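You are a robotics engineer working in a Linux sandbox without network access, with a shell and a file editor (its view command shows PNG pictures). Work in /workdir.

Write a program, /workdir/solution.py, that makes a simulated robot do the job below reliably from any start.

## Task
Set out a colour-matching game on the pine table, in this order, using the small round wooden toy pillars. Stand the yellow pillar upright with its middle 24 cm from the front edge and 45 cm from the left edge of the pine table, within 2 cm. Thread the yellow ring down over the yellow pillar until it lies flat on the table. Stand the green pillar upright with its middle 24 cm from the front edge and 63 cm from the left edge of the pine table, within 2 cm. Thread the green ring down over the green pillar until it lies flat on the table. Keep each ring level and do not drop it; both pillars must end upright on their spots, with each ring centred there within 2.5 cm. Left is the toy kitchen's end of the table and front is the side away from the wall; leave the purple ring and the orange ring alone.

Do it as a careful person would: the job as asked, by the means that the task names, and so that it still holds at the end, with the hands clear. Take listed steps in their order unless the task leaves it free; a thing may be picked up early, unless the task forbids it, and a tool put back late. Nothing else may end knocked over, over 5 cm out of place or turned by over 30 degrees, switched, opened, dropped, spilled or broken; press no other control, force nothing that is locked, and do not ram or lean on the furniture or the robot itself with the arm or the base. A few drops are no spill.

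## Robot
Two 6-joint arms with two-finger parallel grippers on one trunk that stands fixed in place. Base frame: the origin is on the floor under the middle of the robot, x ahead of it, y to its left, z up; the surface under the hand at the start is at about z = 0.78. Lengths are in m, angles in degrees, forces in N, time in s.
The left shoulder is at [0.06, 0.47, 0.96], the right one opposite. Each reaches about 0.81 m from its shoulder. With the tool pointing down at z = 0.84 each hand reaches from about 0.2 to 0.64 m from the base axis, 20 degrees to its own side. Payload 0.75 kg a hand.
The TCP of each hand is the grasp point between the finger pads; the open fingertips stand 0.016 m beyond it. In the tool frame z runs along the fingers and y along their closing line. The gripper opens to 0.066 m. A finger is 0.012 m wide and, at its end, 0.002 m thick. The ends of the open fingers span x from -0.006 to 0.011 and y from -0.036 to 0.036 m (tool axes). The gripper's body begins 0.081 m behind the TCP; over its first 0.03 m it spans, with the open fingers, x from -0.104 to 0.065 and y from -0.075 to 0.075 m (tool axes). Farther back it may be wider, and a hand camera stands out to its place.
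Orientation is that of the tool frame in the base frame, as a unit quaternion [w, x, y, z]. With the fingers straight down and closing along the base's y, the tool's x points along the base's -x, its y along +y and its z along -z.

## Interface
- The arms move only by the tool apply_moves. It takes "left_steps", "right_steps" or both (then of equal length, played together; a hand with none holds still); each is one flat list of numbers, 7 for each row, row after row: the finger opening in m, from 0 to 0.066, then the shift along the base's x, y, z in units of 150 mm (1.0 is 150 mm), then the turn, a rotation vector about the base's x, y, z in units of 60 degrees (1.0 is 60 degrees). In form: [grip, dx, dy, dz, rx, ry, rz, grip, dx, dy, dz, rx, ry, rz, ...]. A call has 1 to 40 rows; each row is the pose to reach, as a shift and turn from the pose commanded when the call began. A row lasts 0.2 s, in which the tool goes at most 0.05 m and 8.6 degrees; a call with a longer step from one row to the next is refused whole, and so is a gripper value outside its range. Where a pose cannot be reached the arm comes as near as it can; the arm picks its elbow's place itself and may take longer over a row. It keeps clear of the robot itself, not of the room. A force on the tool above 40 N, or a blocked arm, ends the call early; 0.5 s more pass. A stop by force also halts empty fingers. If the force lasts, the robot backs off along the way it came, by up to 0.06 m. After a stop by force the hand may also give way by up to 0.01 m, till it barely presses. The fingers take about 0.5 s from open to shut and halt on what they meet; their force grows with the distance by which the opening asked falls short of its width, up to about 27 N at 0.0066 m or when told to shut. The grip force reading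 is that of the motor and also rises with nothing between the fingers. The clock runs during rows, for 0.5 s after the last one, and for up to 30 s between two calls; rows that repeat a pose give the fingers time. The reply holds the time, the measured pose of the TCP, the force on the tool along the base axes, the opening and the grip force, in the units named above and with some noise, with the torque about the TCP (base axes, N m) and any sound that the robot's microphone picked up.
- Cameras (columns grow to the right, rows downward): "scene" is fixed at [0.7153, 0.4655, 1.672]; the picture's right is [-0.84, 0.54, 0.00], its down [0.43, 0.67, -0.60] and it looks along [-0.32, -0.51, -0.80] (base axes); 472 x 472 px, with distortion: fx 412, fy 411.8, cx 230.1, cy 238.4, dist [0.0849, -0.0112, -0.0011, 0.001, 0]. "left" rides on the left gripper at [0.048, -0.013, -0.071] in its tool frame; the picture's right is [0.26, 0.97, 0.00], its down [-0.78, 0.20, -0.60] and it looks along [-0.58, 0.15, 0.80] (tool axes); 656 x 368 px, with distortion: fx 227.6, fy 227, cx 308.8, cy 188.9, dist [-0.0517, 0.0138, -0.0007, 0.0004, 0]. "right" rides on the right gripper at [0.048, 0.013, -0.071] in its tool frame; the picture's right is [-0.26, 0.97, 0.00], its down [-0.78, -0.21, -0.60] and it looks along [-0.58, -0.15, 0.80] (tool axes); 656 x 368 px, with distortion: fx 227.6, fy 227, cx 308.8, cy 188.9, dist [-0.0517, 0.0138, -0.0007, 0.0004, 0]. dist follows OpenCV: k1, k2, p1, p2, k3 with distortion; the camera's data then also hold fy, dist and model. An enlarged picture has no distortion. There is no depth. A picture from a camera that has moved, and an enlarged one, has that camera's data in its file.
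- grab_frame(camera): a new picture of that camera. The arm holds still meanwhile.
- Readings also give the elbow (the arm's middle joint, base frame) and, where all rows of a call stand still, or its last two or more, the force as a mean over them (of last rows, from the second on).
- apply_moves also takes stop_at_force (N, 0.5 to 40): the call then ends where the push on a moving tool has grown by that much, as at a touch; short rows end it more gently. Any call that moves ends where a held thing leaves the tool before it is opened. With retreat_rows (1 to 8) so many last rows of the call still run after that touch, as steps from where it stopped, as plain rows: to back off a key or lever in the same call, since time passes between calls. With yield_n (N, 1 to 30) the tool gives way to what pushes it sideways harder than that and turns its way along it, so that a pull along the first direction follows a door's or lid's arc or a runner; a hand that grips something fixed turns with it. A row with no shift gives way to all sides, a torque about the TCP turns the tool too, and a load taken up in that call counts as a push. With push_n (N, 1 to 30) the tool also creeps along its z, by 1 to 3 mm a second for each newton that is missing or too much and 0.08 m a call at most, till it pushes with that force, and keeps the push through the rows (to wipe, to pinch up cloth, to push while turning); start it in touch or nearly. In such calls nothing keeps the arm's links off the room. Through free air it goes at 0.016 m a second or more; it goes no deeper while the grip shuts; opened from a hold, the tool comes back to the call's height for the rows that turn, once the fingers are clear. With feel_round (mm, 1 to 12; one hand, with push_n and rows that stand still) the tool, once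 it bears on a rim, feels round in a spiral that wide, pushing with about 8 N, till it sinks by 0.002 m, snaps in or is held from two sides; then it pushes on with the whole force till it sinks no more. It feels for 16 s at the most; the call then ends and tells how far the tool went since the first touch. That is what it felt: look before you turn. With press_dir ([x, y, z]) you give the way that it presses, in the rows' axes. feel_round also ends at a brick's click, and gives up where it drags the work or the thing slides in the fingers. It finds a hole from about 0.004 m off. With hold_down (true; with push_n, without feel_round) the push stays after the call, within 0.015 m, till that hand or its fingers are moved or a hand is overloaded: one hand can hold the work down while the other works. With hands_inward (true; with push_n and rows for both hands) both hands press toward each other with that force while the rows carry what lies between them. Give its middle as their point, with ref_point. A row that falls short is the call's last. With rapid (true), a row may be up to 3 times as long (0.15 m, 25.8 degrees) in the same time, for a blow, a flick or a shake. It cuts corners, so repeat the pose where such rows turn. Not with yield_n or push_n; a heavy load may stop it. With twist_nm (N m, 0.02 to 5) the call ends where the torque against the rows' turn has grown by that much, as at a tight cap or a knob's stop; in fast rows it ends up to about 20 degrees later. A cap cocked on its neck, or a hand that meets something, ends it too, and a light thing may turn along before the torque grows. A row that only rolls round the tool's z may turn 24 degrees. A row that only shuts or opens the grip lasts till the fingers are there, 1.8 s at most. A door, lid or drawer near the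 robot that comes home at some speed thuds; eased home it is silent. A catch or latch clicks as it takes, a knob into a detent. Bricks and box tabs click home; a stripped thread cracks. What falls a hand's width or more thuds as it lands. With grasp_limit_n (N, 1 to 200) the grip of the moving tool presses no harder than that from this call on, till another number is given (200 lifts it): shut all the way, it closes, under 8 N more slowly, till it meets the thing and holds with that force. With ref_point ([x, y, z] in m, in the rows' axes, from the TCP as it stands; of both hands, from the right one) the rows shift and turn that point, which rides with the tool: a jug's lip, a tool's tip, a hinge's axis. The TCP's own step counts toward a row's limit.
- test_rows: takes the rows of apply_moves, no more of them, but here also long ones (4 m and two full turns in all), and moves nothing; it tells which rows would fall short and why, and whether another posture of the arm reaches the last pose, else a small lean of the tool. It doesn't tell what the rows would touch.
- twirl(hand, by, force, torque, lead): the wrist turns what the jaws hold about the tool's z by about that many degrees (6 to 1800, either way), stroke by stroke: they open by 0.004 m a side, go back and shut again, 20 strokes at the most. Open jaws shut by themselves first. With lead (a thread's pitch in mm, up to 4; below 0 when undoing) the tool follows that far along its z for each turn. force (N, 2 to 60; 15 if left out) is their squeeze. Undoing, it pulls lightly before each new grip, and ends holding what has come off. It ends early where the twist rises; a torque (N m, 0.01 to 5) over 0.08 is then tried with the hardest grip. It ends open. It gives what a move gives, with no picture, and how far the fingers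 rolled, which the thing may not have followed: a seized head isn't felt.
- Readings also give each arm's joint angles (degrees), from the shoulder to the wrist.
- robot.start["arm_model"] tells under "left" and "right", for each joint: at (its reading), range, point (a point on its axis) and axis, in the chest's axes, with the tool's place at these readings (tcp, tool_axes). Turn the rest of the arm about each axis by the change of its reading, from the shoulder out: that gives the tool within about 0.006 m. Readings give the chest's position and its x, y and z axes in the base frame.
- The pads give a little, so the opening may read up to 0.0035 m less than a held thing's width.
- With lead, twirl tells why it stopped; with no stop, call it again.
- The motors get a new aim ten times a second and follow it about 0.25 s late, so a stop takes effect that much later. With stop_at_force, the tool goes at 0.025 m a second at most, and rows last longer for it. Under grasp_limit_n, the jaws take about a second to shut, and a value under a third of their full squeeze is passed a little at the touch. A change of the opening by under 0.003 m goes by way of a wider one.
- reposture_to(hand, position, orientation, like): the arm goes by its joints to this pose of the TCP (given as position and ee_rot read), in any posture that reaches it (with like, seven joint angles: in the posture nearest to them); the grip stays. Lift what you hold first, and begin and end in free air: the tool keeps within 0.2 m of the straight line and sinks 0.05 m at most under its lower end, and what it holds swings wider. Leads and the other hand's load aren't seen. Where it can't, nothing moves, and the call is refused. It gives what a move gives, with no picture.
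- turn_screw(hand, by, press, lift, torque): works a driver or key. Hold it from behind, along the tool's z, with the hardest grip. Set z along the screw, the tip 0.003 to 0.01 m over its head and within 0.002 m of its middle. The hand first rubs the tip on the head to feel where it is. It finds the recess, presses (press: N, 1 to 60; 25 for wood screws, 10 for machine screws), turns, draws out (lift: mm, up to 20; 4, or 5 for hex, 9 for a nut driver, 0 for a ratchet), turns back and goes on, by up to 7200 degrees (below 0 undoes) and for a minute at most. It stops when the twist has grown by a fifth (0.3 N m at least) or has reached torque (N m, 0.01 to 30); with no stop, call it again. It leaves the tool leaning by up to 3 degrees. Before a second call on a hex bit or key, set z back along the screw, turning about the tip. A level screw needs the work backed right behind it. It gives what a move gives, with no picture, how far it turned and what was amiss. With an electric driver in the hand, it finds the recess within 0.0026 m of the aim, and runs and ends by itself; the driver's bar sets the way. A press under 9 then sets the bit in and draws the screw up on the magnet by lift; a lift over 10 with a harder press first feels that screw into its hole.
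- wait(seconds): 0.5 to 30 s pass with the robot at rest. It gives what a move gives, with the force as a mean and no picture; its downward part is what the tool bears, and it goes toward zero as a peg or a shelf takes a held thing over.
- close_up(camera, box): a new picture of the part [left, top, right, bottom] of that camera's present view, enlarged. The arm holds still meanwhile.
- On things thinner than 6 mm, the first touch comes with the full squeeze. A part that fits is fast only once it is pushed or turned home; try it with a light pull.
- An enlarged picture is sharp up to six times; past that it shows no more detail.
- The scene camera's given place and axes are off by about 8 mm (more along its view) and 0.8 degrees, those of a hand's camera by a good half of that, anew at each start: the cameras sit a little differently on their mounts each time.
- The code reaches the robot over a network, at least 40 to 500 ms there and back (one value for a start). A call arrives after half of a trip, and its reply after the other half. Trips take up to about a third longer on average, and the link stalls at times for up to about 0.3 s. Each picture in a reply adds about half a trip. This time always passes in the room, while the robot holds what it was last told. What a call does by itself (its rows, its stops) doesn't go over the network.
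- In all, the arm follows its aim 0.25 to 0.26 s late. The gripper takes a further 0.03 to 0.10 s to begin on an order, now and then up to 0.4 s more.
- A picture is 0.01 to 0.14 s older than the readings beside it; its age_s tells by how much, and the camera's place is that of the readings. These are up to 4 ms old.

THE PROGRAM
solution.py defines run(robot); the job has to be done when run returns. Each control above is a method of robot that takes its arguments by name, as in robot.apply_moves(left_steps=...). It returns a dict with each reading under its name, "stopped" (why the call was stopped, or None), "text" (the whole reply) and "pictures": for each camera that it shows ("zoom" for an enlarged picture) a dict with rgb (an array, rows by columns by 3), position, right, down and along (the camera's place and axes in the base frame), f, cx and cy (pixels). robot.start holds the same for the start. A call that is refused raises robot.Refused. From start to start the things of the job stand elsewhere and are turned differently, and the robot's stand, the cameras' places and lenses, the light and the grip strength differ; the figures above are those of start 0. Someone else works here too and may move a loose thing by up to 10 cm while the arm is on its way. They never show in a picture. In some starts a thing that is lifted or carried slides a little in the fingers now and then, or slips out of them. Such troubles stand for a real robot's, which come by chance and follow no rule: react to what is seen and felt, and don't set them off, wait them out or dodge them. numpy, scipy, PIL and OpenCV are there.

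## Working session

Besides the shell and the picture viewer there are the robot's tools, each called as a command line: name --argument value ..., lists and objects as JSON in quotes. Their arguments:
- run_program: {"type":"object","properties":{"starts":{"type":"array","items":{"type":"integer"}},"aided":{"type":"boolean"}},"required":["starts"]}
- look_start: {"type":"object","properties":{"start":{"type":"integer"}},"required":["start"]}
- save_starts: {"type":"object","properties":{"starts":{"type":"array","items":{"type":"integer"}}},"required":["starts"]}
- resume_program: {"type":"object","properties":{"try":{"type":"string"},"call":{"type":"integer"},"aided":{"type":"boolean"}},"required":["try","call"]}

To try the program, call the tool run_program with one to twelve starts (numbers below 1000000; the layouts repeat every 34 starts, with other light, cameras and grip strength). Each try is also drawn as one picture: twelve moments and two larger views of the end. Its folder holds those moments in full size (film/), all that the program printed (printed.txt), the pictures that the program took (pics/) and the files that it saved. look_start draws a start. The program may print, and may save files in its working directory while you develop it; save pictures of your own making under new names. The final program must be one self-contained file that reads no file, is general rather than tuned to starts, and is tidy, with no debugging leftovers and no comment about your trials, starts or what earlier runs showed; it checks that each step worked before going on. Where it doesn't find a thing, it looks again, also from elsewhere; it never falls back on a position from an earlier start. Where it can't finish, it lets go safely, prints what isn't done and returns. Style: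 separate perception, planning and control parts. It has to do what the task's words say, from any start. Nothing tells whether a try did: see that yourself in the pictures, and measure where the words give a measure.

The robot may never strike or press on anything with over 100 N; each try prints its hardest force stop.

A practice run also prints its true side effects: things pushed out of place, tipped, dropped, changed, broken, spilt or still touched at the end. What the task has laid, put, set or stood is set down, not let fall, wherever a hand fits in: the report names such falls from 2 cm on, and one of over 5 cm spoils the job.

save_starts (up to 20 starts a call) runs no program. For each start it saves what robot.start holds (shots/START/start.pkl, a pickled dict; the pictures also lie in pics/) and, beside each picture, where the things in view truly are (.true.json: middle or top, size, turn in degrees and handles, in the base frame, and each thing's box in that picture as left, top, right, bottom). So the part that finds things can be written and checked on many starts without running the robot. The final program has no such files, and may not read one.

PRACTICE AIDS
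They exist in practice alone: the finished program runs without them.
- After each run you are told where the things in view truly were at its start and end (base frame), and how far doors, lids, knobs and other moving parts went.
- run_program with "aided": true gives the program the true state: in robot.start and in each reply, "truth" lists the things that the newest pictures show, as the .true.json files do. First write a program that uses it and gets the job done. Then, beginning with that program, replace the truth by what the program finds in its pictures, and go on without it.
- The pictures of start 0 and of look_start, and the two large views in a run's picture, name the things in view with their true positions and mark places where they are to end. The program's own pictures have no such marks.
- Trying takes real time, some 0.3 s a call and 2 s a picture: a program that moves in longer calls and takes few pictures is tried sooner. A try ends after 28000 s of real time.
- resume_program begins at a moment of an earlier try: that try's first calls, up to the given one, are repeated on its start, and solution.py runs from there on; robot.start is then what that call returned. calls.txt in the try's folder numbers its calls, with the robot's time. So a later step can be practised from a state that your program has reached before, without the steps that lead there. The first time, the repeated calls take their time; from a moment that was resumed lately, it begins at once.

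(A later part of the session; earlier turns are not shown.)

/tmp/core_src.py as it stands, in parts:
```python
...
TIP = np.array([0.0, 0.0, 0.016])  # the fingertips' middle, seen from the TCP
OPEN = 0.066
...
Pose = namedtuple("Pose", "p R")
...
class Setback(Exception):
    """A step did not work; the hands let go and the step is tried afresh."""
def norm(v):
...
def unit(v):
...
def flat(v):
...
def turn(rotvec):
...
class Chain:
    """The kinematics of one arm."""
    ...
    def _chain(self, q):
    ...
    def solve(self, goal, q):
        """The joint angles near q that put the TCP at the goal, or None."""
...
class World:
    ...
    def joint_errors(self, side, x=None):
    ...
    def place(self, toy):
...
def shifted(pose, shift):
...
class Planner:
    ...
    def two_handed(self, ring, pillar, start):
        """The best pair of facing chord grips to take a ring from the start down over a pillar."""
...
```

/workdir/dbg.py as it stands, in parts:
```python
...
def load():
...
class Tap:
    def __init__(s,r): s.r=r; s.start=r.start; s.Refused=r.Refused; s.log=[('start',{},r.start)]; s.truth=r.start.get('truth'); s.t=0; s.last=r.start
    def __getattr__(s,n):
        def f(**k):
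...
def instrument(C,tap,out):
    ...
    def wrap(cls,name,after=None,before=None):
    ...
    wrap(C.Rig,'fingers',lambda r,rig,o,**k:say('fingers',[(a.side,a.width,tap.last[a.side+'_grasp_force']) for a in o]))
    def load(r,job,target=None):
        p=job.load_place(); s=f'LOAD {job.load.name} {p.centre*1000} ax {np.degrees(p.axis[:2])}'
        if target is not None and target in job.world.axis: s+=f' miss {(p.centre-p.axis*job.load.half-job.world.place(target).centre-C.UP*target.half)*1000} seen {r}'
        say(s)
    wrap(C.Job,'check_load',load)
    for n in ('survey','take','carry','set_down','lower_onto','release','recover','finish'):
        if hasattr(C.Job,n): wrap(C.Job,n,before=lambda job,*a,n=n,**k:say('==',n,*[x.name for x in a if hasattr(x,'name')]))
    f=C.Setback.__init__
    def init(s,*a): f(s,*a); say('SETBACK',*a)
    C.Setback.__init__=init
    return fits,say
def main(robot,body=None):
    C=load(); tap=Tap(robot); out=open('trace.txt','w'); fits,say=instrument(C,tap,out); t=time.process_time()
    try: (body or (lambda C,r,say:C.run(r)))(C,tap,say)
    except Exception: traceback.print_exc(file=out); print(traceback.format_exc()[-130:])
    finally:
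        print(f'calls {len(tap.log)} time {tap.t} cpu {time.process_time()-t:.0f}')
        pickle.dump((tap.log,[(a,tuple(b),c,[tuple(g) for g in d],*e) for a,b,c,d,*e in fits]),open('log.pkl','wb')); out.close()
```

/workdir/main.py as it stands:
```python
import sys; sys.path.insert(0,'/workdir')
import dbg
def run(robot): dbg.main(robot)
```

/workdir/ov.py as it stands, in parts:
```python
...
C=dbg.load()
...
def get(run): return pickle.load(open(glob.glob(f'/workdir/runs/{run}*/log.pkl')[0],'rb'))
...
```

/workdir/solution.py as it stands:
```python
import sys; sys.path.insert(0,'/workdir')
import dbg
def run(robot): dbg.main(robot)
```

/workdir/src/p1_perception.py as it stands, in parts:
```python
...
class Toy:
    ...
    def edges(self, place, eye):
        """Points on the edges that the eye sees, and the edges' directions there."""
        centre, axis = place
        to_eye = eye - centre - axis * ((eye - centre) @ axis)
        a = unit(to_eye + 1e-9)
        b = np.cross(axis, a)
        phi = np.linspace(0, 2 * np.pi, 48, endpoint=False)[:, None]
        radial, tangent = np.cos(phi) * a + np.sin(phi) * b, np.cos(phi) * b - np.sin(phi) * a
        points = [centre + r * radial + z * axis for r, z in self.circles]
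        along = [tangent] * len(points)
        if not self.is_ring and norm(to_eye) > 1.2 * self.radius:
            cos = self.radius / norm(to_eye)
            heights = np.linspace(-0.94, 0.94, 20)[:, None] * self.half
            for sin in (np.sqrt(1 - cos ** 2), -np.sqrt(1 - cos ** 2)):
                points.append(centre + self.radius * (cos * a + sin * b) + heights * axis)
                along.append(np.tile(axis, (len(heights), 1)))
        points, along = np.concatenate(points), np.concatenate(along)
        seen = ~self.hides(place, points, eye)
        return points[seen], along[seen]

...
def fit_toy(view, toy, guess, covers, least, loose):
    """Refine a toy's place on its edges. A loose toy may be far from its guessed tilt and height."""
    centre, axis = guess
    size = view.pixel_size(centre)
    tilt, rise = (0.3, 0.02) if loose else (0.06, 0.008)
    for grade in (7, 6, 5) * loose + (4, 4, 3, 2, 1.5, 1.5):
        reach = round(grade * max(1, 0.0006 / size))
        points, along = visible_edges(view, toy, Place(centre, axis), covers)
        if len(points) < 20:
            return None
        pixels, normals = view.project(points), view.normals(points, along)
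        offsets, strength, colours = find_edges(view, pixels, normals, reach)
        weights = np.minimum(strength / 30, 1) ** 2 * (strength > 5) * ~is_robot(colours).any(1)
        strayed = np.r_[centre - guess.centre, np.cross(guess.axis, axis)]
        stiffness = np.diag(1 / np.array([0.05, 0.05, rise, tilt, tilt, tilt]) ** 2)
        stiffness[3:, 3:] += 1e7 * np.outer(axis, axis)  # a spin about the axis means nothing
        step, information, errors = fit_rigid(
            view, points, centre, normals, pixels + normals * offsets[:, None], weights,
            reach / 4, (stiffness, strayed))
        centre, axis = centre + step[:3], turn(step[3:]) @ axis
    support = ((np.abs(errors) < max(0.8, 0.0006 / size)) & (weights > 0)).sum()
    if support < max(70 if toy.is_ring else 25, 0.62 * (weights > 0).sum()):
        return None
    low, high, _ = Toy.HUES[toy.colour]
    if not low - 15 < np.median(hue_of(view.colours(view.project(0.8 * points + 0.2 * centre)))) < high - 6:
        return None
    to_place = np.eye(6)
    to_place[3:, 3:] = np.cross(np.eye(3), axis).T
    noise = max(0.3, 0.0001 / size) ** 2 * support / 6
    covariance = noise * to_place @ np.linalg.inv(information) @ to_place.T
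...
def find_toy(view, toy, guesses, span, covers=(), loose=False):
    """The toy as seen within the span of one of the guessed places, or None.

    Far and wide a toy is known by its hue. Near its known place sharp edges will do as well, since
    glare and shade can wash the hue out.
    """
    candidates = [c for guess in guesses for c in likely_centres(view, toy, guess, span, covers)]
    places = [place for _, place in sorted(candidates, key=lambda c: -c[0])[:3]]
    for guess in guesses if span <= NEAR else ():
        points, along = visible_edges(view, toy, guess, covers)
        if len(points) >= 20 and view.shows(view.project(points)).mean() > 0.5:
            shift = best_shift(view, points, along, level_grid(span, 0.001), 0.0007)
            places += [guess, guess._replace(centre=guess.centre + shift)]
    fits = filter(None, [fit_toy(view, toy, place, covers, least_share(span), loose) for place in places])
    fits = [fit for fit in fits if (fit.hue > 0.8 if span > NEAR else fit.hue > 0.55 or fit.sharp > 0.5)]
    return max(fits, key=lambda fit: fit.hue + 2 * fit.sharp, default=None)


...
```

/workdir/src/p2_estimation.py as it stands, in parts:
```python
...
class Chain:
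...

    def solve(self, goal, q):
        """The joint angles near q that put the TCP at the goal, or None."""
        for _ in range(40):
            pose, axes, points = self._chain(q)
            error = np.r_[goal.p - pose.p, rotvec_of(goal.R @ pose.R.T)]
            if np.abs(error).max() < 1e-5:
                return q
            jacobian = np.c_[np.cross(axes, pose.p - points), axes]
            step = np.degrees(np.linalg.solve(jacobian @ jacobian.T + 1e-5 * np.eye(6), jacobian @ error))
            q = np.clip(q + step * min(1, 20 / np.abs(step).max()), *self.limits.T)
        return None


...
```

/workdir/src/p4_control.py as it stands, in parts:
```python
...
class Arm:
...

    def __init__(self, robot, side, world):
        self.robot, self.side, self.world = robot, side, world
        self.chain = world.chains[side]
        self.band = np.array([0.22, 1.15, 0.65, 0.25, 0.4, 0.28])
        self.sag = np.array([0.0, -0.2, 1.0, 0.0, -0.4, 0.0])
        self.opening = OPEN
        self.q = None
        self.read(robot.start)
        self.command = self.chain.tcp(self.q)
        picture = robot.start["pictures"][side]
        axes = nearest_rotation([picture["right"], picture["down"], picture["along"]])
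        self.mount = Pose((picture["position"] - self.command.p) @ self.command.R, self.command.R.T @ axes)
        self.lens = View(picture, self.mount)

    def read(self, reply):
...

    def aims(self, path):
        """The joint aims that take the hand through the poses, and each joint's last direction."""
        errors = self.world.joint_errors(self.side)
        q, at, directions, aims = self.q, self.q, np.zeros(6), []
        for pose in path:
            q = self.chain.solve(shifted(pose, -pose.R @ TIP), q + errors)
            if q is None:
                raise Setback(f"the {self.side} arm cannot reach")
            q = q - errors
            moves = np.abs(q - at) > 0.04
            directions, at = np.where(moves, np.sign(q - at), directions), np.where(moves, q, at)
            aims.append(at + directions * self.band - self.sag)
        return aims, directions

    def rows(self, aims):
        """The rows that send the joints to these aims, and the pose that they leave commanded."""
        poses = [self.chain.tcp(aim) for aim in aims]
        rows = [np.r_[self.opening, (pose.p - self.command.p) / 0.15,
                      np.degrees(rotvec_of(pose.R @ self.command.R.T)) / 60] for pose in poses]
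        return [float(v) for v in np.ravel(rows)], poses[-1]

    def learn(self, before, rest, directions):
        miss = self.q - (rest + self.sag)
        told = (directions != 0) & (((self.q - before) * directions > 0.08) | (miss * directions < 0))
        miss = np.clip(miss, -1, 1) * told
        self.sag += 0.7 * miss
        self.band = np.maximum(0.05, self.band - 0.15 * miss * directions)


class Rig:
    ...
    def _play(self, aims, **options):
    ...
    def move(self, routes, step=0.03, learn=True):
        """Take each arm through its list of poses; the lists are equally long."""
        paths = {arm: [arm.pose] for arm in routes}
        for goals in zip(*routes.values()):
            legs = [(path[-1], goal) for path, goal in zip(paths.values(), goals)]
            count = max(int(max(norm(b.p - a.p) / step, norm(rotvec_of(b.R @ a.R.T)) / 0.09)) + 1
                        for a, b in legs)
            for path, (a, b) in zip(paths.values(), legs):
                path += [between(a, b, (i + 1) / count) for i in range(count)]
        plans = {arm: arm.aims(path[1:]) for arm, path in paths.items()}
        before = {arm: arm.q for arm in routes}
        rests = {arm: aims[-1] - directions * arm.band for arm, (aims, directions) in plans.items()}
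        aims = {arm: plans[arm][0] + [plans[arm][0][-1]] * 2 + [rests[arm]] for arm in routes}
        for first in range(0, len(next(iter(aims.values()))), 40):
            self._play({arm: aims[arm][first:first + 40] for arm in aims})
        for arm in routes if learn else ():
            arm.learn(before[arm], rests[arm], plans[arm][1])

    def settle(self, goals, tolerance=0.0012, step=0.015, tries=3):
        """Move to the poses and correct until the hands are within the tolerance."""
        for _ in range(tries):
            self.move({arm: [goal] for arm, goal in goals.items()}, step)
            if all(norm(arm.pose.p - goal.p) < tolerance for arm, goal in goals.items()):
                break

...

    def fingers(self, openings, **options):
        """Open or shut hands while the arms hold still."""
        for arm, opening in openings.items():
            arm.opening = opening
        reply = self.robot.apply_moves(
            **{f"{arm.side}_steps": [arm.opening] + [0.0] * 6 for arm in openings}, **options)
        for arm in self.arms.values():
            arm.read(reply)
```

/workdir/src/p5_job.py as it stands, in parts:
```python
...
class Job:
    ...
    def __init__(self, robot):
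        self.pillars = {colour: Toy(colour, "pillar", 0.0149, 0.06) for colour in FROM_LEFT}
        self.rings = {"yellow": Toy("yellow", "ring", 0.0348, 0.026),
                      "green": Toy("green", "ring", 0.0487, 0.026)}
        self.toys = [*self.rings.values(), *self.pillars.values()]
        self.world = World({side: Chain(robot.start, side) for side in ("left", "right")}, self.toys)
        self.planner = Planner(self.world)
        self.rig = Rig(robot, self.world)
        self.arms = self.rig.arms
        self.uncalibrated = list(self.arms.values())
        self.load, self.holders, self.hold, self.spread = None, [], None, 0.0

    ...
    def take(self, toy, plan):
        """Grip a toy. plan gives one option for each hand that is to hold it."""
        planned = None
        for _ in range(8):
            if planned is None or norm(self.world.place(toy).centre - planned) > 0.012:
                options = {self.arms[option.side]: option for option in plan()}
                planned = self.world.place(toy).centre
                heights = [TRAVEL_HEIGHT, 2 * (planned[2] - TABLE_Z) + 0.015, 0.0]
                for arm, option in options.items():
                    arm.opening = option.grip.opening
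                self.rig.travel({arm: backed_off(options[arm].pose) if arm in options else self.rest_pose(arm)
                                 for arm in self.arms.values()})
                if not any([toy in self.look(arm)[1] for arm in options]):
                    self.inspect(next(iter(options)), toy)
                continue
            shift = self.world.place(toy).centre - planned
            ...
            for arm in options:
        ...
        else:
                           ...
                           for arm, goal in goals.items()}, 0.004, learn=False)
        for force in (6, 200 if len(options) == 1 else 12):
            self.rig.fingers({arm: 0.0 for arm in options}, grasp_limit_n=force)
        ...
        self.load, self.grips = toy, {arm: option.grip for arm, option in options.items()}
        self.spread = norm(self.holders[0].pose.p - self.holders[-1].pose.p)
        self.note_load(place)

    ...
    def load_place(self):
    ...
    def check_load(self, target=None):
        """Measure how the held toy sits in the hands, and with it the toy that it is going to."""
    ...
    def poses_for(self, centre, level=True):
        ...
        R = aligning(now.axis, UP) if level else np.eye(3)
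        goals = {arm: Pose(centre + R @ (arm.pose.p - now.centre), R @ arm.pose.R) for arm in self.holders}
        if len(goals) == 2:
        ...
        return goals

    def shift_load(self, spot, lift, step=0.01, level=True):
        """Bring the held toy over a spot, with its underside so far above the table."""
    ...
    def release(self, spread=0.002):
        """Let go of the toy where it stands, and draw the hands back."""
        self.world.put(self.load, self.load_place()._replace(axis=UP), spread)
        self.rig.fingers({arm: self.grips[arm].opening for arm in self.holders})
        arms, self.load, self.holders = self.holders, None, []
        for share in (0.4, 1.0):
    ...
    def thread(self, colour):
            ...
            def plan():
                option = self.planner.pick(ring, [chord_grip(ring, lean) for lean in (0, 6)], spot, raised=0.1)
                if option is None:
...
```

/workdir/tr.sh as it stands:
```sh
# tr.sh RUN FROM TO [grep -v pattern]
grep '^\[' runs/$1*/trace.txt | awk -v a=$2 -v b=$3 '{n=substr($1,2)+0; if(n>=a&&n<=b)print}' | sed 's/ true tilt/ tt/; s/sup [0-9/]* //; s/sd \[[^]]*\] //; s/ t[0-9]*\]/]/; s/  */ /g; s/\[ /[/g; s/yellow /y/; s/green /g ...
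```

View /workdir/runs/019_start0/film.png

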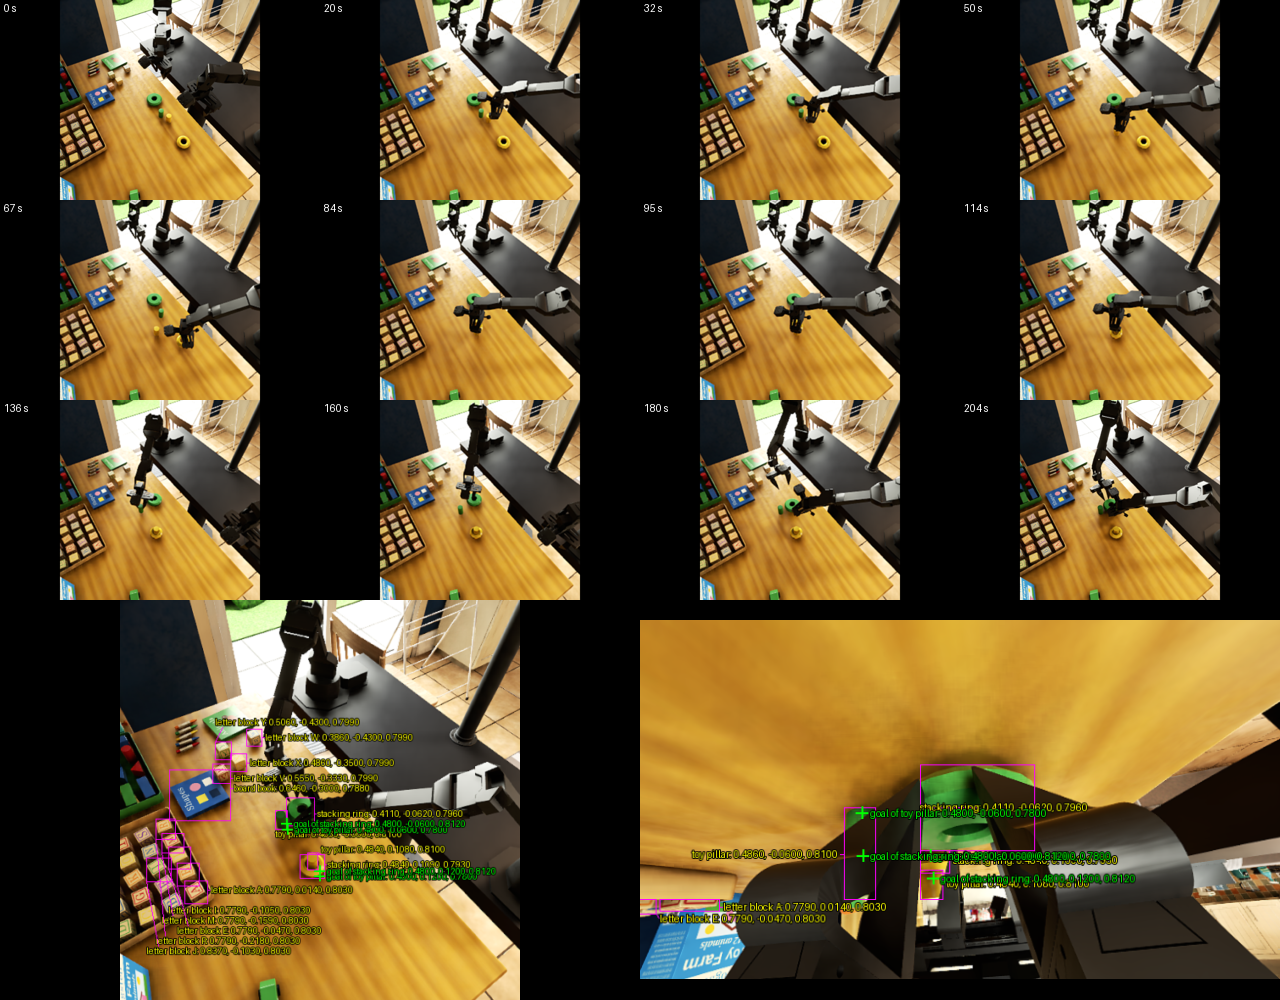

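```bash
cd /workdir; cat > k1.py <<'E'
from ov import *
from scipy.spatial.transform import Rotation
np.set_printoptions(precision=3)
for run in sys.argv[1:]:
  log,_=get(run); st=log[0][2]
  for side in ('left','right'):
    ch=C.Chain(st,side)
    def pose(r):
        w,x,y,z=r[side+'_ee_rot']; return C.Pose(np.array(r[side+'_position']),Rotation.from_quat([x,y,z,w]).as_matrix())
    cmd=pose(st); D=[];T=[]
    for n,k,r in log[1:]:
        if n!='apply_moves' or side+'_steps' not in k or r['stopped']: continue
        row=np.array(k[side+'_steps'][-7:]); cmd=C.Pose(cmd.p+row[1:4]*.15,C.turn(np.radians(row[4:]*60))@cmd.R)
        q=ch.solve(pose(r),np.array(r[side+'_joint angles'])[C.Chain.JOINTS]); a=ch.solve(cmd,q)
        p,ax,pt=ch._chain(q); J=np.c_[np.cross(ax,p.p-pt),ax]
        T.append(-J@np.r_[r[side+'_contact_force'],r[side+'_torque']]); D.append(np.radians(a-q))
    D=np.array(D);T=np.array(T)
    print(run,side,len(D))
    for j in range(6):
        k,b=np.polyfit(D[:,j],T[:,j],1); print(f'   j{j} K {k:.1f} b {b:.2f} corr {np.corrcoef(D[:,j],T[:,j])[0,1]:.2f} sd(dq) {np.degrees(D[:,j].std()):.2f} mean {np.degrees(D[:,j].mean()):.2f} sdT {T[:,j].std():.2f}')
E
python3 k1.py 018 019
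```

```text
018 left 386
   j0 K 7.9 b 0.02 corr 0.11 sd(dq) 0.29 mean 0.09 sdT 0.37
   j1 K -4.6 b -0.55 corr -0.03 sd(dq) 0.29 mean -0.20 sdT 0.70
   j2 K 76.5 b 0.84 corr 0.29 sd(dq) 0.37 mean -0.80 sdT 1.66
   j3 K -0.9 b -0.01 corr -0.07 sd(dq) 0.73 mean -0.25 sdT 0.18
   j4 K -4.5 b 0.04 corr -0.07 sd(dq) 0.60 mean -0.12 sdT 0.68
   j5 K 0.6 b -0.01 corr 0.19 sd(dq) 0.82 mean 0.19 sdT 0.05
018 right 33
   j0 K 6.6 b -0.02 corr 0.08 sd(dq) 0.13 mean 0.39 sdT 0.20
   j1 K -4.3 b -0.67 corr -0.06 sd(dq) 0.33 mean 0.36 sdT 0.42
   j2 K 110.5 b -2.12 corr 0.23 sd(dq) 0.18 mean 0.38 sdT 1.51
   j3 K 10.8 b 0.09 corr 0.16 sd(dq) 0.13 mean -0.64 sdT 0.15
   j4 K 43.0 b 0.45 corr 0.27 sd(dq) 0.23 mean -0.94 sdT 0.65
   j5 K 0.2 b -0.01 corr 0.03 sd(dq) 0.25 mean 0.65 sdT 0.03
019 left 72
   j0 K 74.0 b -0.39 corr 0.48 sd(dq) 0.19 mean 0.38 sdT 0.51
   j1 K 20.1 b -0.25 corr 0.09 sd(dq) 0.43 mean -0.45 sdT 1.64
   j2 K 15.3 b 0.50 corr 0.04 sd(dq) 0.49 mean -0.88 sdT 2.93
   j3 K 4.6 b 0.12 corr 0.09 sd(dq) 0.24 mean -0.84 sdT 0.21
   j4 K 46.1 b 0.33 corr 0.28 sd(dq) 0.58 mean 0.08 sdT 1.69
   j5 K 0.5 b -0.01 corr 0.07 sd(dq) 0.30 mean 0.78 sdT 0.04
019 right 49
   j0 K 119.3 b -0.86 corr 0.82 sd(dq) 0.22 mean 0.49 sdT 0.55
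   j1 K -1.9 b -0.43 corr -0.01 sd(dq) 0.31 mean -0.18 sdT 1.47
   j2 K 36.9 b 0.30 corr 0.17 sd(dq) 0.70 mean -0.42 sdT 2.72
   j3 K 3.4 b 0.06 corr 0.20 sd(dq) 0.52 mean -0.88 sdT 0.16
   j4 K -1.4 b 0.22 corr -0.02 sd(dq) 1.03 mean -0.69 sdT 1.53
   j5 K 0.5 b -0.01 corr 0.15 sd(dq) 0.48 mean 0.75 sdT 0.03
```

```bash
cd /workdir; python3 - <<'E'
p='src/p1_perception.py'; s=open(p).read()
s=s.replace("phi = np.linspace(0, 2 * np.pi, 48, endpoint=False)[:, None]","phi = np.linspace(0, 2 * np.pi, 48 if self.is_ring else 72, endpoint=False)[:, None]")
s=s.replace("if len(points) < 20:\n            return None","if len(points) < 16:\n            return None")
s=s.replace("max(70 if toy.is_ring else 25,","max(70 if toy.is_ring else 16,")
s=s.replace("if len(points) >= 20 and","if len(points) >= 16 and")
open(p,'w').write(s)
p='src/p2_estimation.py'; s=open(p).read()
s=s.replace('''    def solve(self, goal, q):''','''    def torques(self, q, force):
        """The joint torques that a force at the fingertips amounts to."""
        pose, axes, points = self._chain(q)
        return np.cross(axes, pose.p + pose.R @ TIP - points) @ force

    def solve(self, goal, q):''')
open(p,'w').write(s)
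p='src/p4_control.py'; s=open(p).read()
s=s.replace('''    def __init__(self, robot, side, world):
        self.robot, self.side''','''    STIFFNESS = np.array([100.0, 265.0, 227.0, 20.0, 40.0, 20.0])  # N m per radian

    def __init__(self, robot, side, world):
        self.robot, self.side''')
s=s.replace("        self.opening = OPEN\n","        self.opening = OPEN\n        self.press = np.zeros(3)  # the force that the fingertips are to exert\n")
s=s.replace("aims.append(at + directions * self.band - self.sag)","aims.append(at + directions * self.band - self.give(at))")
s=s.replace('''    def aims(self, path):''','''    def give(self, q):
        """How far the joints rest from their aims under the arm's weight and its pressing."""
        return self.sag - np.degrees(self.chain.torques(q, self.press) / self.STIFFNESS)

    def aims(self, path):''')
s=s.replace("miss = self.q - (rest + self.sag)","miss = self.q - (rest + self.give(self.q))")
open(p,'w').write(s)
p='src/p5_job.py'; s=open(p).read()
s=s.replace("for lean in (0, 6)]","for lean in (7, 12)]")
open(p,'w').write(s)
p='dbg.py'; s=open(p).read()
s=s.replace('''    f=C.Setback.__init__''','''    def snap(job,*a,**k):
        w=job.world
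        tap.snaps[len(tap.log)-1]=pickle.dumps(dict(x=w.x,P=w.P,axis={t.name:a for t,a in w.axis.items()},votes=w.edge_votes,maps=(job.planner.bare,job.planner.covered),
            arms={s:dict(mount=tuple(a.mount),band=a.band,sag=a.sag,command=tuple(a.command),opening=a.opening) for s,a in job.arms.items()},start=tap.start))
    for n in ('take','thread'): wrap(C.Job,n,before=snap)
    f=C.Setback.__init__''')
s=s.replace("s.last=r.start\n","s.last=r.start; s.snaps={}\n")
s=s.replace("out.close()","out.close(); pickle.dump(tap.snaps,open('snaps.pkl','wb'))")
s+='''def restore(C,tap,run,call):
    import glob
    d=pickle.loads(pickle.load(open(glob.glob(f'/workdir/runs/{run}*/snaps.pkl')[0],'rb'))[call]); now=tap.start; tap.start=d['start']; tap.log[0]=('start',{},tap.start)
    job=C.Job(tap); w=job.world; job.uncalibrated=[]
    for s,a in job.arms.items():
        a.read(now); v=d['arms'][s]; a.mount=C.Pose(*v['mount']); a.command=C.Pose(*v['command']); a.band=v['band']; a.sag=v['sag']; a.opening=v['opening']
    w.x,w.P,w.edge_votes=d['x'],d['P'],d['votes']; w.axis={t:d['axis'][t.name] for t in job.toys if t.name in d['axis']}; job.planner.bare,job.planner.covered=d['maps']
    return job
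'''
open(p,'w').write(s)
E
cp main.py solution.py
```

```text
(no output)
```

run_program --starts '[0]' --aided true

```text
start 0: the program ran to its end; ended at 183 s after 136 calls; force stops 0; side effects: stack ring is still touched; picture: runs/020_start0/film.png
truly, at the start (base frame, m): toy pillar middle [0.379, 0.08, 0.81], turned 107.0 degrees; pine table top [0.47, -0.245, 0.78], turned -90.0 degrees; stacking ring middle [0.391, 0.235, 0.793], turned 44.0 degrees; toy pillar middle [0.396, 0.027, 0.81], turned -36.0 degrees; stacking ring middle [0.368, -0.092, 0.793], turned 45.0 degrees; letter block X middle [0.486, -0.35, 0.799], turned -90.0 degrees; letter block V middle [0.555, -0.333, 0.799], turned -90.0 degrees; letter block W middle [0.386, -0.43, 0.799], turned -90.0 degrees; board book middle [0.646, -0.3, 0.788], turned -90.0 degrees; letter block Y middle [0.506, -0.43, 0.799], turned -90.0 degrees
truly, at the end (base frame, m): toy pillar middle [0.484, 0.107, 0.81], turned 108.0 degrees; pine table top [0.47, -0.245, 0.78], turned -90.0 degrees; stacking ring middle [0.483, 0.107, 0.793], turned 35.0 degrees; toy pillar middle [0.482, -0.064, 0.81], turned -51.0 degrees; stacking ring middle [0.398, -0.066, 0.793], turned 34.0 degrees; letter block X middle [0.486, -0.35, 0.799], turned -90.0 degrees; letter block V middle [0.555, -0.333, 0.799], turned -90.0 degrees; board book middle [0.646, -0.3, 0.788], turned -90.0 degrees; letter block W middle [0.386, -0.43, 0.799], turned -90.0 degrees; letter block Y middle [0.506, -0.43, 0.799], turned -90.0 degrees; letter block I middle [0.779, -0.105, 0.803], turned -92.0 degrees; letter block M middle [0.779, -0.159, 0.803], turned -90.0 degrees; letter block A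 middle [0.779, 0.014, 0.803], turned -87.0 degrees; letter block E middle [0.779, -0.047, 0.803], turned -95.0 degrees; letter block R middle [0.779, -0.218, 0.803], turned -96.0 degrees; letter block J middle [0.837, -0.103, 0.803], turned -83.0 degrees
c.py", line 1142, in take
    raise Setback(f"the fingers missed the {toy.name}")
core.Setback: the fingers missed the green ring

calls 137 time 182.8 cpu 17
```

```bash
cd /workdir; grep '==' runs/020_start0/trace.txt | tr '\n' ' '; a=$(grep lower_onto runs/020_start0/trace.txt | head -1 | sed 's/^\[\([0-9]*\).*/\1/'); bash tr.sh 020 $((a-5)) $((a+16)) 'see yring'; tail -3 runs/020_start0/calls.txt
```

```text
[0 t0] == survey [11 t14] == take yellow pillar [21 t30] == carry [24 t34] == set_down [29 t41] == release [33 t45] == take yellow ring [45 t61] == carry [48 t66] == lower_onto yellow pillar [66 t90] == release [70 t95] == take green pillar [79 t109] == carry [82 t114] == set_down [86 t118] == release [90 t123] == take green ring [104 t140] == carry [107 t143] == set_down [111 t148] == release [115 t152] == take green ring [43] move l [390.1 245.4 786. ] e [0.6 0.1 -0.7] r 0.3 w 65.9 F [3 -3 -4]
[44] fingers [('left', 0.0644, 4.6)]
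[45] fingers [('left', 0.0636, 25.8)]
[45] == carry
[46] move l [390.8 245.9 797.4] e [3. -0.7 1.5] r 0.4 w 63.6 F [5 -3 0]
[47] LOAD yring [406.1 239.4 806.1] ax [-0.6 0.4]
[48] move l [442.5 178.5 797.9] e [-1.8 1.8 -5.3] r 0.6 w 63.6 F [10 -8 -2]
[48] == lower_onto ypillar
[49] move l [440.7 180.3 855.9] e [0.2 -0.8 -1.5] r 0.2 w 63.6 F [9 -8 0]
[50] LOAD yring [451.5 170.6 861.5] ax [0. -0.1]
[51] move l [483.1 121.2 855. ] e [-1.6 2.3 -3.1] r 0.7 w 63.6 F [-9 8 -4]
[52] see ypillar [493.2 113.9 808.8] ax [-0.3 -0. ] hue 0.63 sh 1.00 d [-0.5 1.5 -1.2] err [11. 6. -1.] tt 0
[52] LOAD yring [492.7 113.6 860. ] ax [0.1 -0. ] miss [-0.9 1. 7. ] seen True
[53] move l [482.9 121.3 852. ] e [0.9 -0.4 -1. ] r 0.2 w 63.6 F [14 -11 2]
[54] see ypillar [494. 112.2 809.7] ax [0.2 0.5] hue 0.74 sh 1.00 d [0.4 -0.4 -0.3] err [12. 4. -0.] tt 0
[54] LOAD yring [494.2 112.4 858.3] ax [-0.2 -0.1] miss [0.6 -0.3 5.3] seen True
[55] move l [482.9 121.4 849. ] e [-0.2 0.7 -2.3] r 0.3 w 63.6 F [-2 1 -2]
[56] see ypillar [493. 113. 810.5] ax [0.2 0.1] hue 0.44 sh 1.00 d [-0.7 0.3 0.5] err [11. 5. 0.] tt 0
[56] LOAD yring [493.6 113.3 853.7] ax [0.2 -0.1] miss [-0.1 0.6 0.7] seen True
[57] move l [482.9 121.4 840. ] e [-0.6 0.2 0.2] r 0.1 w 63.6 F [0 0 -3]
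[58] see ypillar [491.9 113.4 811.9] ax [0.6 1.6] hue 0.61 sh 0.86 d [-1.6 0.7 1.9] err [10. 5. 2.] tt 0
[58] LOAD yring [493. 112.7 846.9] ax [-0. 0.] miss [-0.5 -0.1 -6.1] seen True
[59] move l [482.8 121.6 830. ] e [-0.4 -0.5 1.2] r 0.1 w 63.6 F [-13 9 -3]
[60] move l [482.8 121.6 816. ] e [-0.5 0.7 -1. ] r 0.3 w 63.6 F [-10 10 -2]
[61] move l [482.8 121.6 802. ] e [-0.5 -0.2 -0.9] r 0.2 w 63.6 F [-5 4 -2]
[62] move l [482.8 121.6 791. ] e [-0.7 0.8 0.4] r 0.2 w 63.6 F [-10 7 -2]
[63] LOAD yring [492.6 113.6 798.6] ax [-0.1 -0.1]
[64] move l [483. 121.6 784.8] e [0.9 -1.1 1.8] r 0.2 w 63.6 F [-9 9 -2]
134 175.9 s apply_moves
135 182.1 s apply_moves
136 182.8 s apply_moves
```

```bash
cd /workdir; python3 - <<'E'
p='src/p4_control.py'; s=open(p).read()
old=s[s.index("    def aims(self, path):"):s.index("    def rows(self, aims):")]
new='''    def joints_for(self, pose, near):
        errors = self.world.joint_errors(self.side)
        q = self.chain.solve(shifted(pose, -pose.R @ TIP), near + errors)
        if q is None:
            raise Setback(f"the {self.side} arm cannot reach")
        return q - errors

    def aims(self, path):
        """The joint aims that take the hand through the poses, and each joint's last direction.

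        The aims dwell at the end and then go slack, to the middle of the dead bands.
        """
        q, at, directions, aims = self.q, self.q, np.zeros(6), []
        for pose in path:
            q = self.joints_for(pose, q)
            moves = np.abs(q - at) > 0.04
            directions, at = np.where(moves, np.sign(q - at), directions), np.where(moves, q, at)
            aims.append(at + directions * self.band - self.give(at))
        return aims + [aims[-1]] * 2 + [at - self.give(at)], directions

'''
s=s.replace(old,new)
s=s.replace('''    def learn(self, before, rest, directions):
        miss = self.q - (rest + self.give(self.q))
''','''    def learn(self, before, goal, directions):
        miss = self.q - self.joints_for(goal, self.q)
''')
old=s[s.index("        plans = {arm: arm.aims"):s.index("    def settle(")]
new='''        aims, directions, before = {}, {}, {arm: arm.q for arm in routes}
        for arm, path in paths.items():
            aims[arm], directions[arm] = arm.aims(path[1:])
        for first in range(0, len(aims[arm]), 40):
            self._play({arm: aims[arm][first:first + 40] for arm in aims})
        # How far pressing hands get toward each other is up to the thing between them.
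        closer = np.mean([(arm.pose.p - path[-1].p) @ unit(arm.press) for arm, path in paths.items()])
        for arm, path in paths.items() if learn else ():
            arm.learn(before[arm], shifted(path[-1], closer * unit(arm.press)), directions[arm])

'''
s=s.replace(old,new)
s=s.replace('''    def fingers(self, openings''','''    def squeeze(self, force):
        """Let both hands press toward each other with this force from now on."""
        left, right = self.arms.values()
        left.press = force * unit(flat(right.pose.p - left.pose.p))
        right.press = -left.press
        self.move({arm: [arm.pose] for arm in (left, right)}, learn=False)

    def fingers(self, openings''')
open(p,'w').write(s)
p='src/p5_job.py'; s=open(p).read()
old=s[s.index("        for force in (6, 200"):s.index("        for arm, option in options.items():\n            if not option")]
s=s.replace(old,'''        if len(options) == 2:
            for force in (5, 10):
                self.rig.squeeze(force)
        else:
            for force in (6, 200):
                self.rig.fingers({arm: 0.0}, grasp_limit_n=force)
''')
s=s.replace("        self.spread = norm(self.holders[0].pose.p - self.holders[-1].pose.p)\n","")
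s=s.replace("self.hold, self.spread = None, [], None, 0.0","self.hold = None, [], None")
old=s[s.index("        goals = {arm: Pose(centre + R @ (arm.pose.p - now"):s.index("    def shift_load(")]
s=s.replace(old,"        return {arm: Pose(centre + R @ (arm.pose.p - now.centre), R @ arm.pose.R) for arm in self.holders}\n\n")
s=s.replace('''        self.rig.fingers({arm: self.grips[arm].opening for arm in self.holders})
''','''        if len(self.holders) == 2:
            self.rig.squeeze(0)
        else:
            self.rig.fingers({arm: self.grips[arm].opening for arm in self.holders})
''')
open(p,'w').write(s)
E
cat > e2.py <<'E'
import sys; sys.path.insert(0,'/workdir')
import dbg, numpy as np
def body(C,tap,say):
    job=dbg.restore(C,tap,'020',115); ring,pillar=job.rings['green'],job.pillars['green']
    job.take(ring,lambda:job.planner.two_handed(ring,pillar,job.world.place(ring).centre)[1:])
    spot=job.load_place().centre; L,R=job.arms.values()
    def show(tag):
        print(tag,'spread %.1f'%(C.norm(L.pose.p-R.pose.p)*1000),'ring',(job.load_place().centre-spot)*1000,np.degrees(job.load_place().axis[:2]),*[f"{a.side[0]} sag {a.sag} F {np.array(tap.last[a.side+'_contact_force']).round()}" for a in (L,R)])
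    show('start')
    for force in (10,20,5):
        job.rig.squeeze(force)
        print('defl',*[np.degrees(a.chain.torques(a.q,a.press)/a.STIFFNESS).round(2).tolist() for a in (L,R)])
        for i,(lift,dx) in enumerate(((.005,0),(.014,.005),(.004,-.005),(.014,.005),(.004,0))):
            job.shift_load(spot+[dx,dx,0],lift,0.004); job.check_load()
            if i in (0,3,4): show(f'{force}')
    job.shift_load(spot,0,0.004); job.release()
def run(robot): dbg.main(robot,body)
E
cp e2.py solution.py
```

```text
(no output)
```

resume_program --try "020_start0" --call 115 --aided true

```text
start 0: the program ran to its end; ended at 186 s after 29 calls; force stops 1, the hardest at 40 N; side effects: stack ring is still touched; picture: runs/021_start0/film.png
truly, at the start (base frame, m): toy pillar middle [0.379, 0.08, 0.81], turned 107.0 degrees; pine table top [0.47, -0.245, 0.78], turned -90.0 degrees; stacking ring middle [0.391, 0.235, 0.793], turned 44.0 degrees; toy pillar middle [0.396, 0.027, 0.81], turned -36.0 degrees; stacking ring middle [0.368, -0.092, 0.793], turned 45.0 degrees; letter block X middle [0.486, -0.35, 0.799], turned -90.0 degrees; letter block V middle [0.555, -0.333, 0.799], turned -90.0 degrees; letter block W middle [0.386, -0.43, 0.799], turned -90.0 degrees; board book middle [0.646, -0.3, 0.788], turned -90.0 degrees; letter block Y middle [0.506, -0.43, 0.799], turned -90.0 degrees
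truly, at the end (base frame, m): toy pillar middle [0.484, 0.107, 0.81], turned 108.0 degrees; pine table top [0.47, -0.245, 0.78], turned -90.0 degrees; stacking ring middle [0.483, 0.107, 0.793], turned 35.0 degrees; toy pillar middle [0.482, -0.064, 0.81], turned -51.0 degrees; stacking ring middle [0.403, -0.061, 0.803], turned 29.0 degrees; letter block X middle [0.486, -0.35, 0.799], turned -90.0 degrees; letter block V middle [0.555, -0.333, 0.799], turned -90.0 degrees; board book middle [0.646, -0.3, 0.788], turned -90.0 degrees; letter block W middle [0.386, -0.43, 0.799], turned -90.0 degrees; letter block Y middle [0.506, -0.43, 0.799], turned -90.0 degrees; letter block E middle [0.779, -0.047, 0.803], turned -95.0 degrees; letter block A middle [0.779, 0.014, 0.803], turned -87.0 degrees; letter block I middle [0.779, -0.105, 0.803], turned -92.0 degrees; letter block M middle [0.779, -0.159, 0.803], turned -90.0 degrees; letter block R middle [0.779, -0.218, 0.803], turned -96.0 degrees; letter block F middle [0.837, -0.044, 0.803], turned -83.0 degrees
start spread 72.4 ring [0. 0. 0.] [-0. -0.] l sag [-0.4  0.7  0.6  1.1  0.9 -1. ] F [-12.  34.   3.] r sag [-0.5  0.4 -0.3  0.1  2.5 -0.2] F [ -1. -20.   3.]
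defl [1.99, -0.25, -0.61, 3.16, -1.12, -0.0] [1.93, -0.22, -0.6, 3.13, -0.17, 0.0]
10 spread 72.4 ring [1.9 0.4 1.8] [-0.1 -1.9] l sag [-0.5  1.1  0.6  1.1  0.6 -1.7] F [-2. 22. -2.] r sag [-0.6  0.8 -0.1  0.8  2.3 -0.9] F [  0. -20.  -4.]
he force on the tool passed its limit at 40 N (the readings are from after the stop); the commanded pose is now the measured one)

calls 30 time 186.2 cpu 3
```

```bash
cd /workdir; bash tr.sh 021 18 30 'see'; sed -i 's/\[100.0, 265.0, 227.0, 20.0, 40.0, 20.0\]/[250.0, 400.0, 400.0, 50.0, 80.0, 50.0]/' src/p4_control.py; sed -i 's/for force in (10,20,5)/for force in (10,16,5)/' e2.py; cp e2.py solution.py
```

```text
[19] move l [407.1 -21. 791. ] e [-0.2 1.4 -0.7] r 0.3 w 65.9 F [-3 4 -1] | r [407.1 -97.9 791. ] e [1.4 -1.5 -1.8] r 0.4 w 65.5 F [2 0 -1]
[20] move l [406.9 -19.6 790.3] e [0.1 -2.9 1.6] r 0.8 w 65.9 F [3 7 1] | r [408.5 -99.3 789.2] e [-1.5 4.1 1.3] r 0.7 w 65.9 F [4 -3 1]
[21] move l [407. -22.5 791.8] e [1.7 0.2 1. ] r 0.5 w 65.9 F [-12 34 3] | r [407. -95.2 790.5] e [1.1 0.6 0.4] r 0.6 w 65.9 F [-1 -20 3]
[22] move l [408.6 -22.2 792.9] e [2.7 0.2 0.9] r 0.6 w 65.9 F [3 19 2] | r [408.1 -94.6 790.9] e [2.2 0.3 0.5] r 0.7 w 65.9 F [-2 -22 2]
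[23] move l [408.9 -22.3 797.8] e [0.4 -0.5 -3.9] r 0.4 w 65.9 F [-2 22 -2] | r [407.8 -94.5 795.4] e [-0.1 -0.6 -4.9] r 0.4 w 65.9 F [0 -20 -4]
[25] LOAD gring [409. -59. 794.8] ax [-0.1 -1.9]
[26] move l [412.4 -18.3 804.9] e [-0.9 0.2 -5.8] r 0.6 w 65.9 F [-1 19 -3] | r [410.8 -90.6 804. ] e [-0.6 0.1 -2.5] r 0.8 w 65.9 F [1 -21 -3]
[28] LOAD gring [411.5 -54.3 802.9] ax [0.6 3.1]
[29] SETBACK a move was stopped (stopped in row 3 (left hand): the force on the tool passed its limit at 40 N (the readings are from after the stop); the commanded pose is now the measured o
```

resume_program --try "020_start0" --call 115 --aided true

```text
start 0: the program ran to its end; ended at 223 s after 68 calls; force stops 0; side effects: none; picture: runs/022_start0/film.png
truly, at the start (base frame, m): toy pillar middle [0.379, 0.08, 0.81], turned 107.0 degrees; pine table top [0.47, -0.245, 0.78], turned -90.0 degrees; stacking ring middle [0.391, 0.235, 0.793], turned 44.0 degrees; toy pillar middle [0.396, 0.027, 0.81], turned -36.0 degrees; stacking ring middle [0.368, -0.092, 0.793], turned 45.0 degrees; letter block X middle [0.486, -0.35, 0.799], turned -90.0 degrees; letter block V middle [0.555, -0.333, 0.799], turned -90.0 degrees; letter block W middle [0.386, -0.43, 0.799], turned -90.0 degrees; board book middle [0.646, -0.3, 0.788], turned -90.0 degrees; letter block Y middle [0.506, -0.43, 0.799], turned -90.0 degrees
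truly, at the end (base frame, m): toy pillar middle [0.484, 0.107, 0.81], turned 108.0 degrees; pine table top [0.47, -0.245, 0.78], turned -90.0 degrees; stacking ring middle [0.483, 0.107, 0.793], turned 35.0 degrees; toy pillar middle [0.482, -0.064, 0.81], turned -51.0 degrees; stacking ring middle [0.397, -0.064, 0.793], turned 60.0 degrees; letter block X middle [0.486, -0.35, 0.799], turned -90.0 degrees; letter block V middle [0.555, -0.333, 0.799], turned -90.0 degrees; letter block W middle [0.386, -0.43, 0.799], turned -90.0 degrees; board book middle [0.646, -0.3, 0.788], turned -90.0 degrees; letter block Y middle [0.506, -0.43, 0.799], turned -90.0 degrees; letter block M middle [0.779, -0.159, 0.803], turned -90.0 degrees; letter block I middle [0.779, -0.105, 0.803], turned -92.0 degrees; letter block A middle [0.779, 0.014, 0.803], turned -87.0 degrees; letter block R middle [0.779, -0.218, 0.803], turned -96.0 degrees; letter block E middle [0.779, -0.047, 0.803], turned -95.0 degrees; board book middle [0.426, -0.56, 0.788], turned -84.0 degrees
start spread 73.4 ring [0. 0. 0.] [-0. -0.] l sag [-0.3  0.6  0.3  1.3  1.  -1.3] F [-4. 12.  1.] r sag [-0.4  0.4 -0.2  0.1  2.1 -0.2] F [ 3. -5. -1.]
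defl [0.77, -0.18, -0.36, 1.25, -0.63, -0.0] [0.78, -0.14, -0.33, 1.31, -0.1, 0.0]
10 spread 73.1 ring [-1.2  0.3  3.7] [0.3 4.4] l sag [-0.4  0.9  0.5  1.8  0.8 -1.4] F [-1. 10. -1.] r sag [-0.6  0.4  0.1  0.8  2.1 -0.7] F [ 0. -7.  0.]
10 spread 72.5 ring [4.9 5.8 9.3] [0.2 9. ] l sag [-0.3  1.3  0.6  1.7  0.1 -1.2] F [14. -7. -5.] r sag [-0.5  0.4 -0.   0.5  2.1  0.1] F [ -5. -11.  -1.]
10 spread 72.1 ring [-0.4 -1.4  7.4] [ 0.1 -8.1] l sag [-0.3  0.7  0.9  2.  -0.  -1.2] F [-11.  19.   0.] r sag [-0.6  0.4 -0.1 -0.2  2.3  0.8] F [-1. -8. -3.]
defl [1.25, -0.27, -0.54, 2.23, -1.62, -0.0] [1.23, -0.21, -0.48, 1.7, 0.65, 0.0]
16 spread 71.9 ring [ 2.8 -0.4  2. ] [-0.   1.4] l sag [-0.5  1.3  0.4  2.1 -0.1 -1.7] F [14. -3. -2.] r sag [-0.8  0.6 -0.1  0.5  2.1  0.4] F [  1. -12.  -3.]
16 spread 71.6 ring [ 5.5  4.4 13.2] [-0.1  0.7] l sag [-0.5  1.4  0.2  2.1 -0.  -1.6] F [12.  1. -1.] r sag [-0.8  0.5 -0.2  0.2  2.2  0.6] F [ -1. -16.   1.]
16 spread 71.3 ring [0.1 1.  5.1] [0. 1.] l sag [-0.5  1.3  0.4  2.1 -0.  -1.5] F [-6. 19. -3.] r sag [-0.8  0.4 -0.2  0.4  2.3  0.5] F [  2. -11.  -2.]
defl [0.4, -0.09, -0.17, 0.67, -0.42, -0.0] [0.37, -0.07, -0.16, 0.58, 0.1, 0.0]
5 spread 72.1 ring [-2.5  0.6  5.4] [-0.2 -2. ] l sag [-0.4  1.1  0.5  1.9  0.3 -1.2] F [-6. 10. -3.] r sag [-0.6  0.4 -0.2 -0.2  2.3  0.7] F [-2. -2. -3.]
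5 spread 71.9 ring [ 6.   2.9 16.6] [-0.3 -8.4] l sag [-0.3  0.9  0.3  1.5  0.5 -1.1] F [10. -6.  1.] r sag [-0.7  0.5 -0.1  0.   2.1  0.3] F [ 6. -1. -3.]
5 spread 72.2 ring [-0.5  1.5  3.5] [0.1 2.6] l sag [-0.4  0.8  0.6  1.7  0.5 -1.1] F [-2.  6. -2.] r sag [-0.6  0.5 -0.2  0.4  2.2 -0.1] F [ 1. -3. -2.]
calls 69 time 223.2 cpu 8
```

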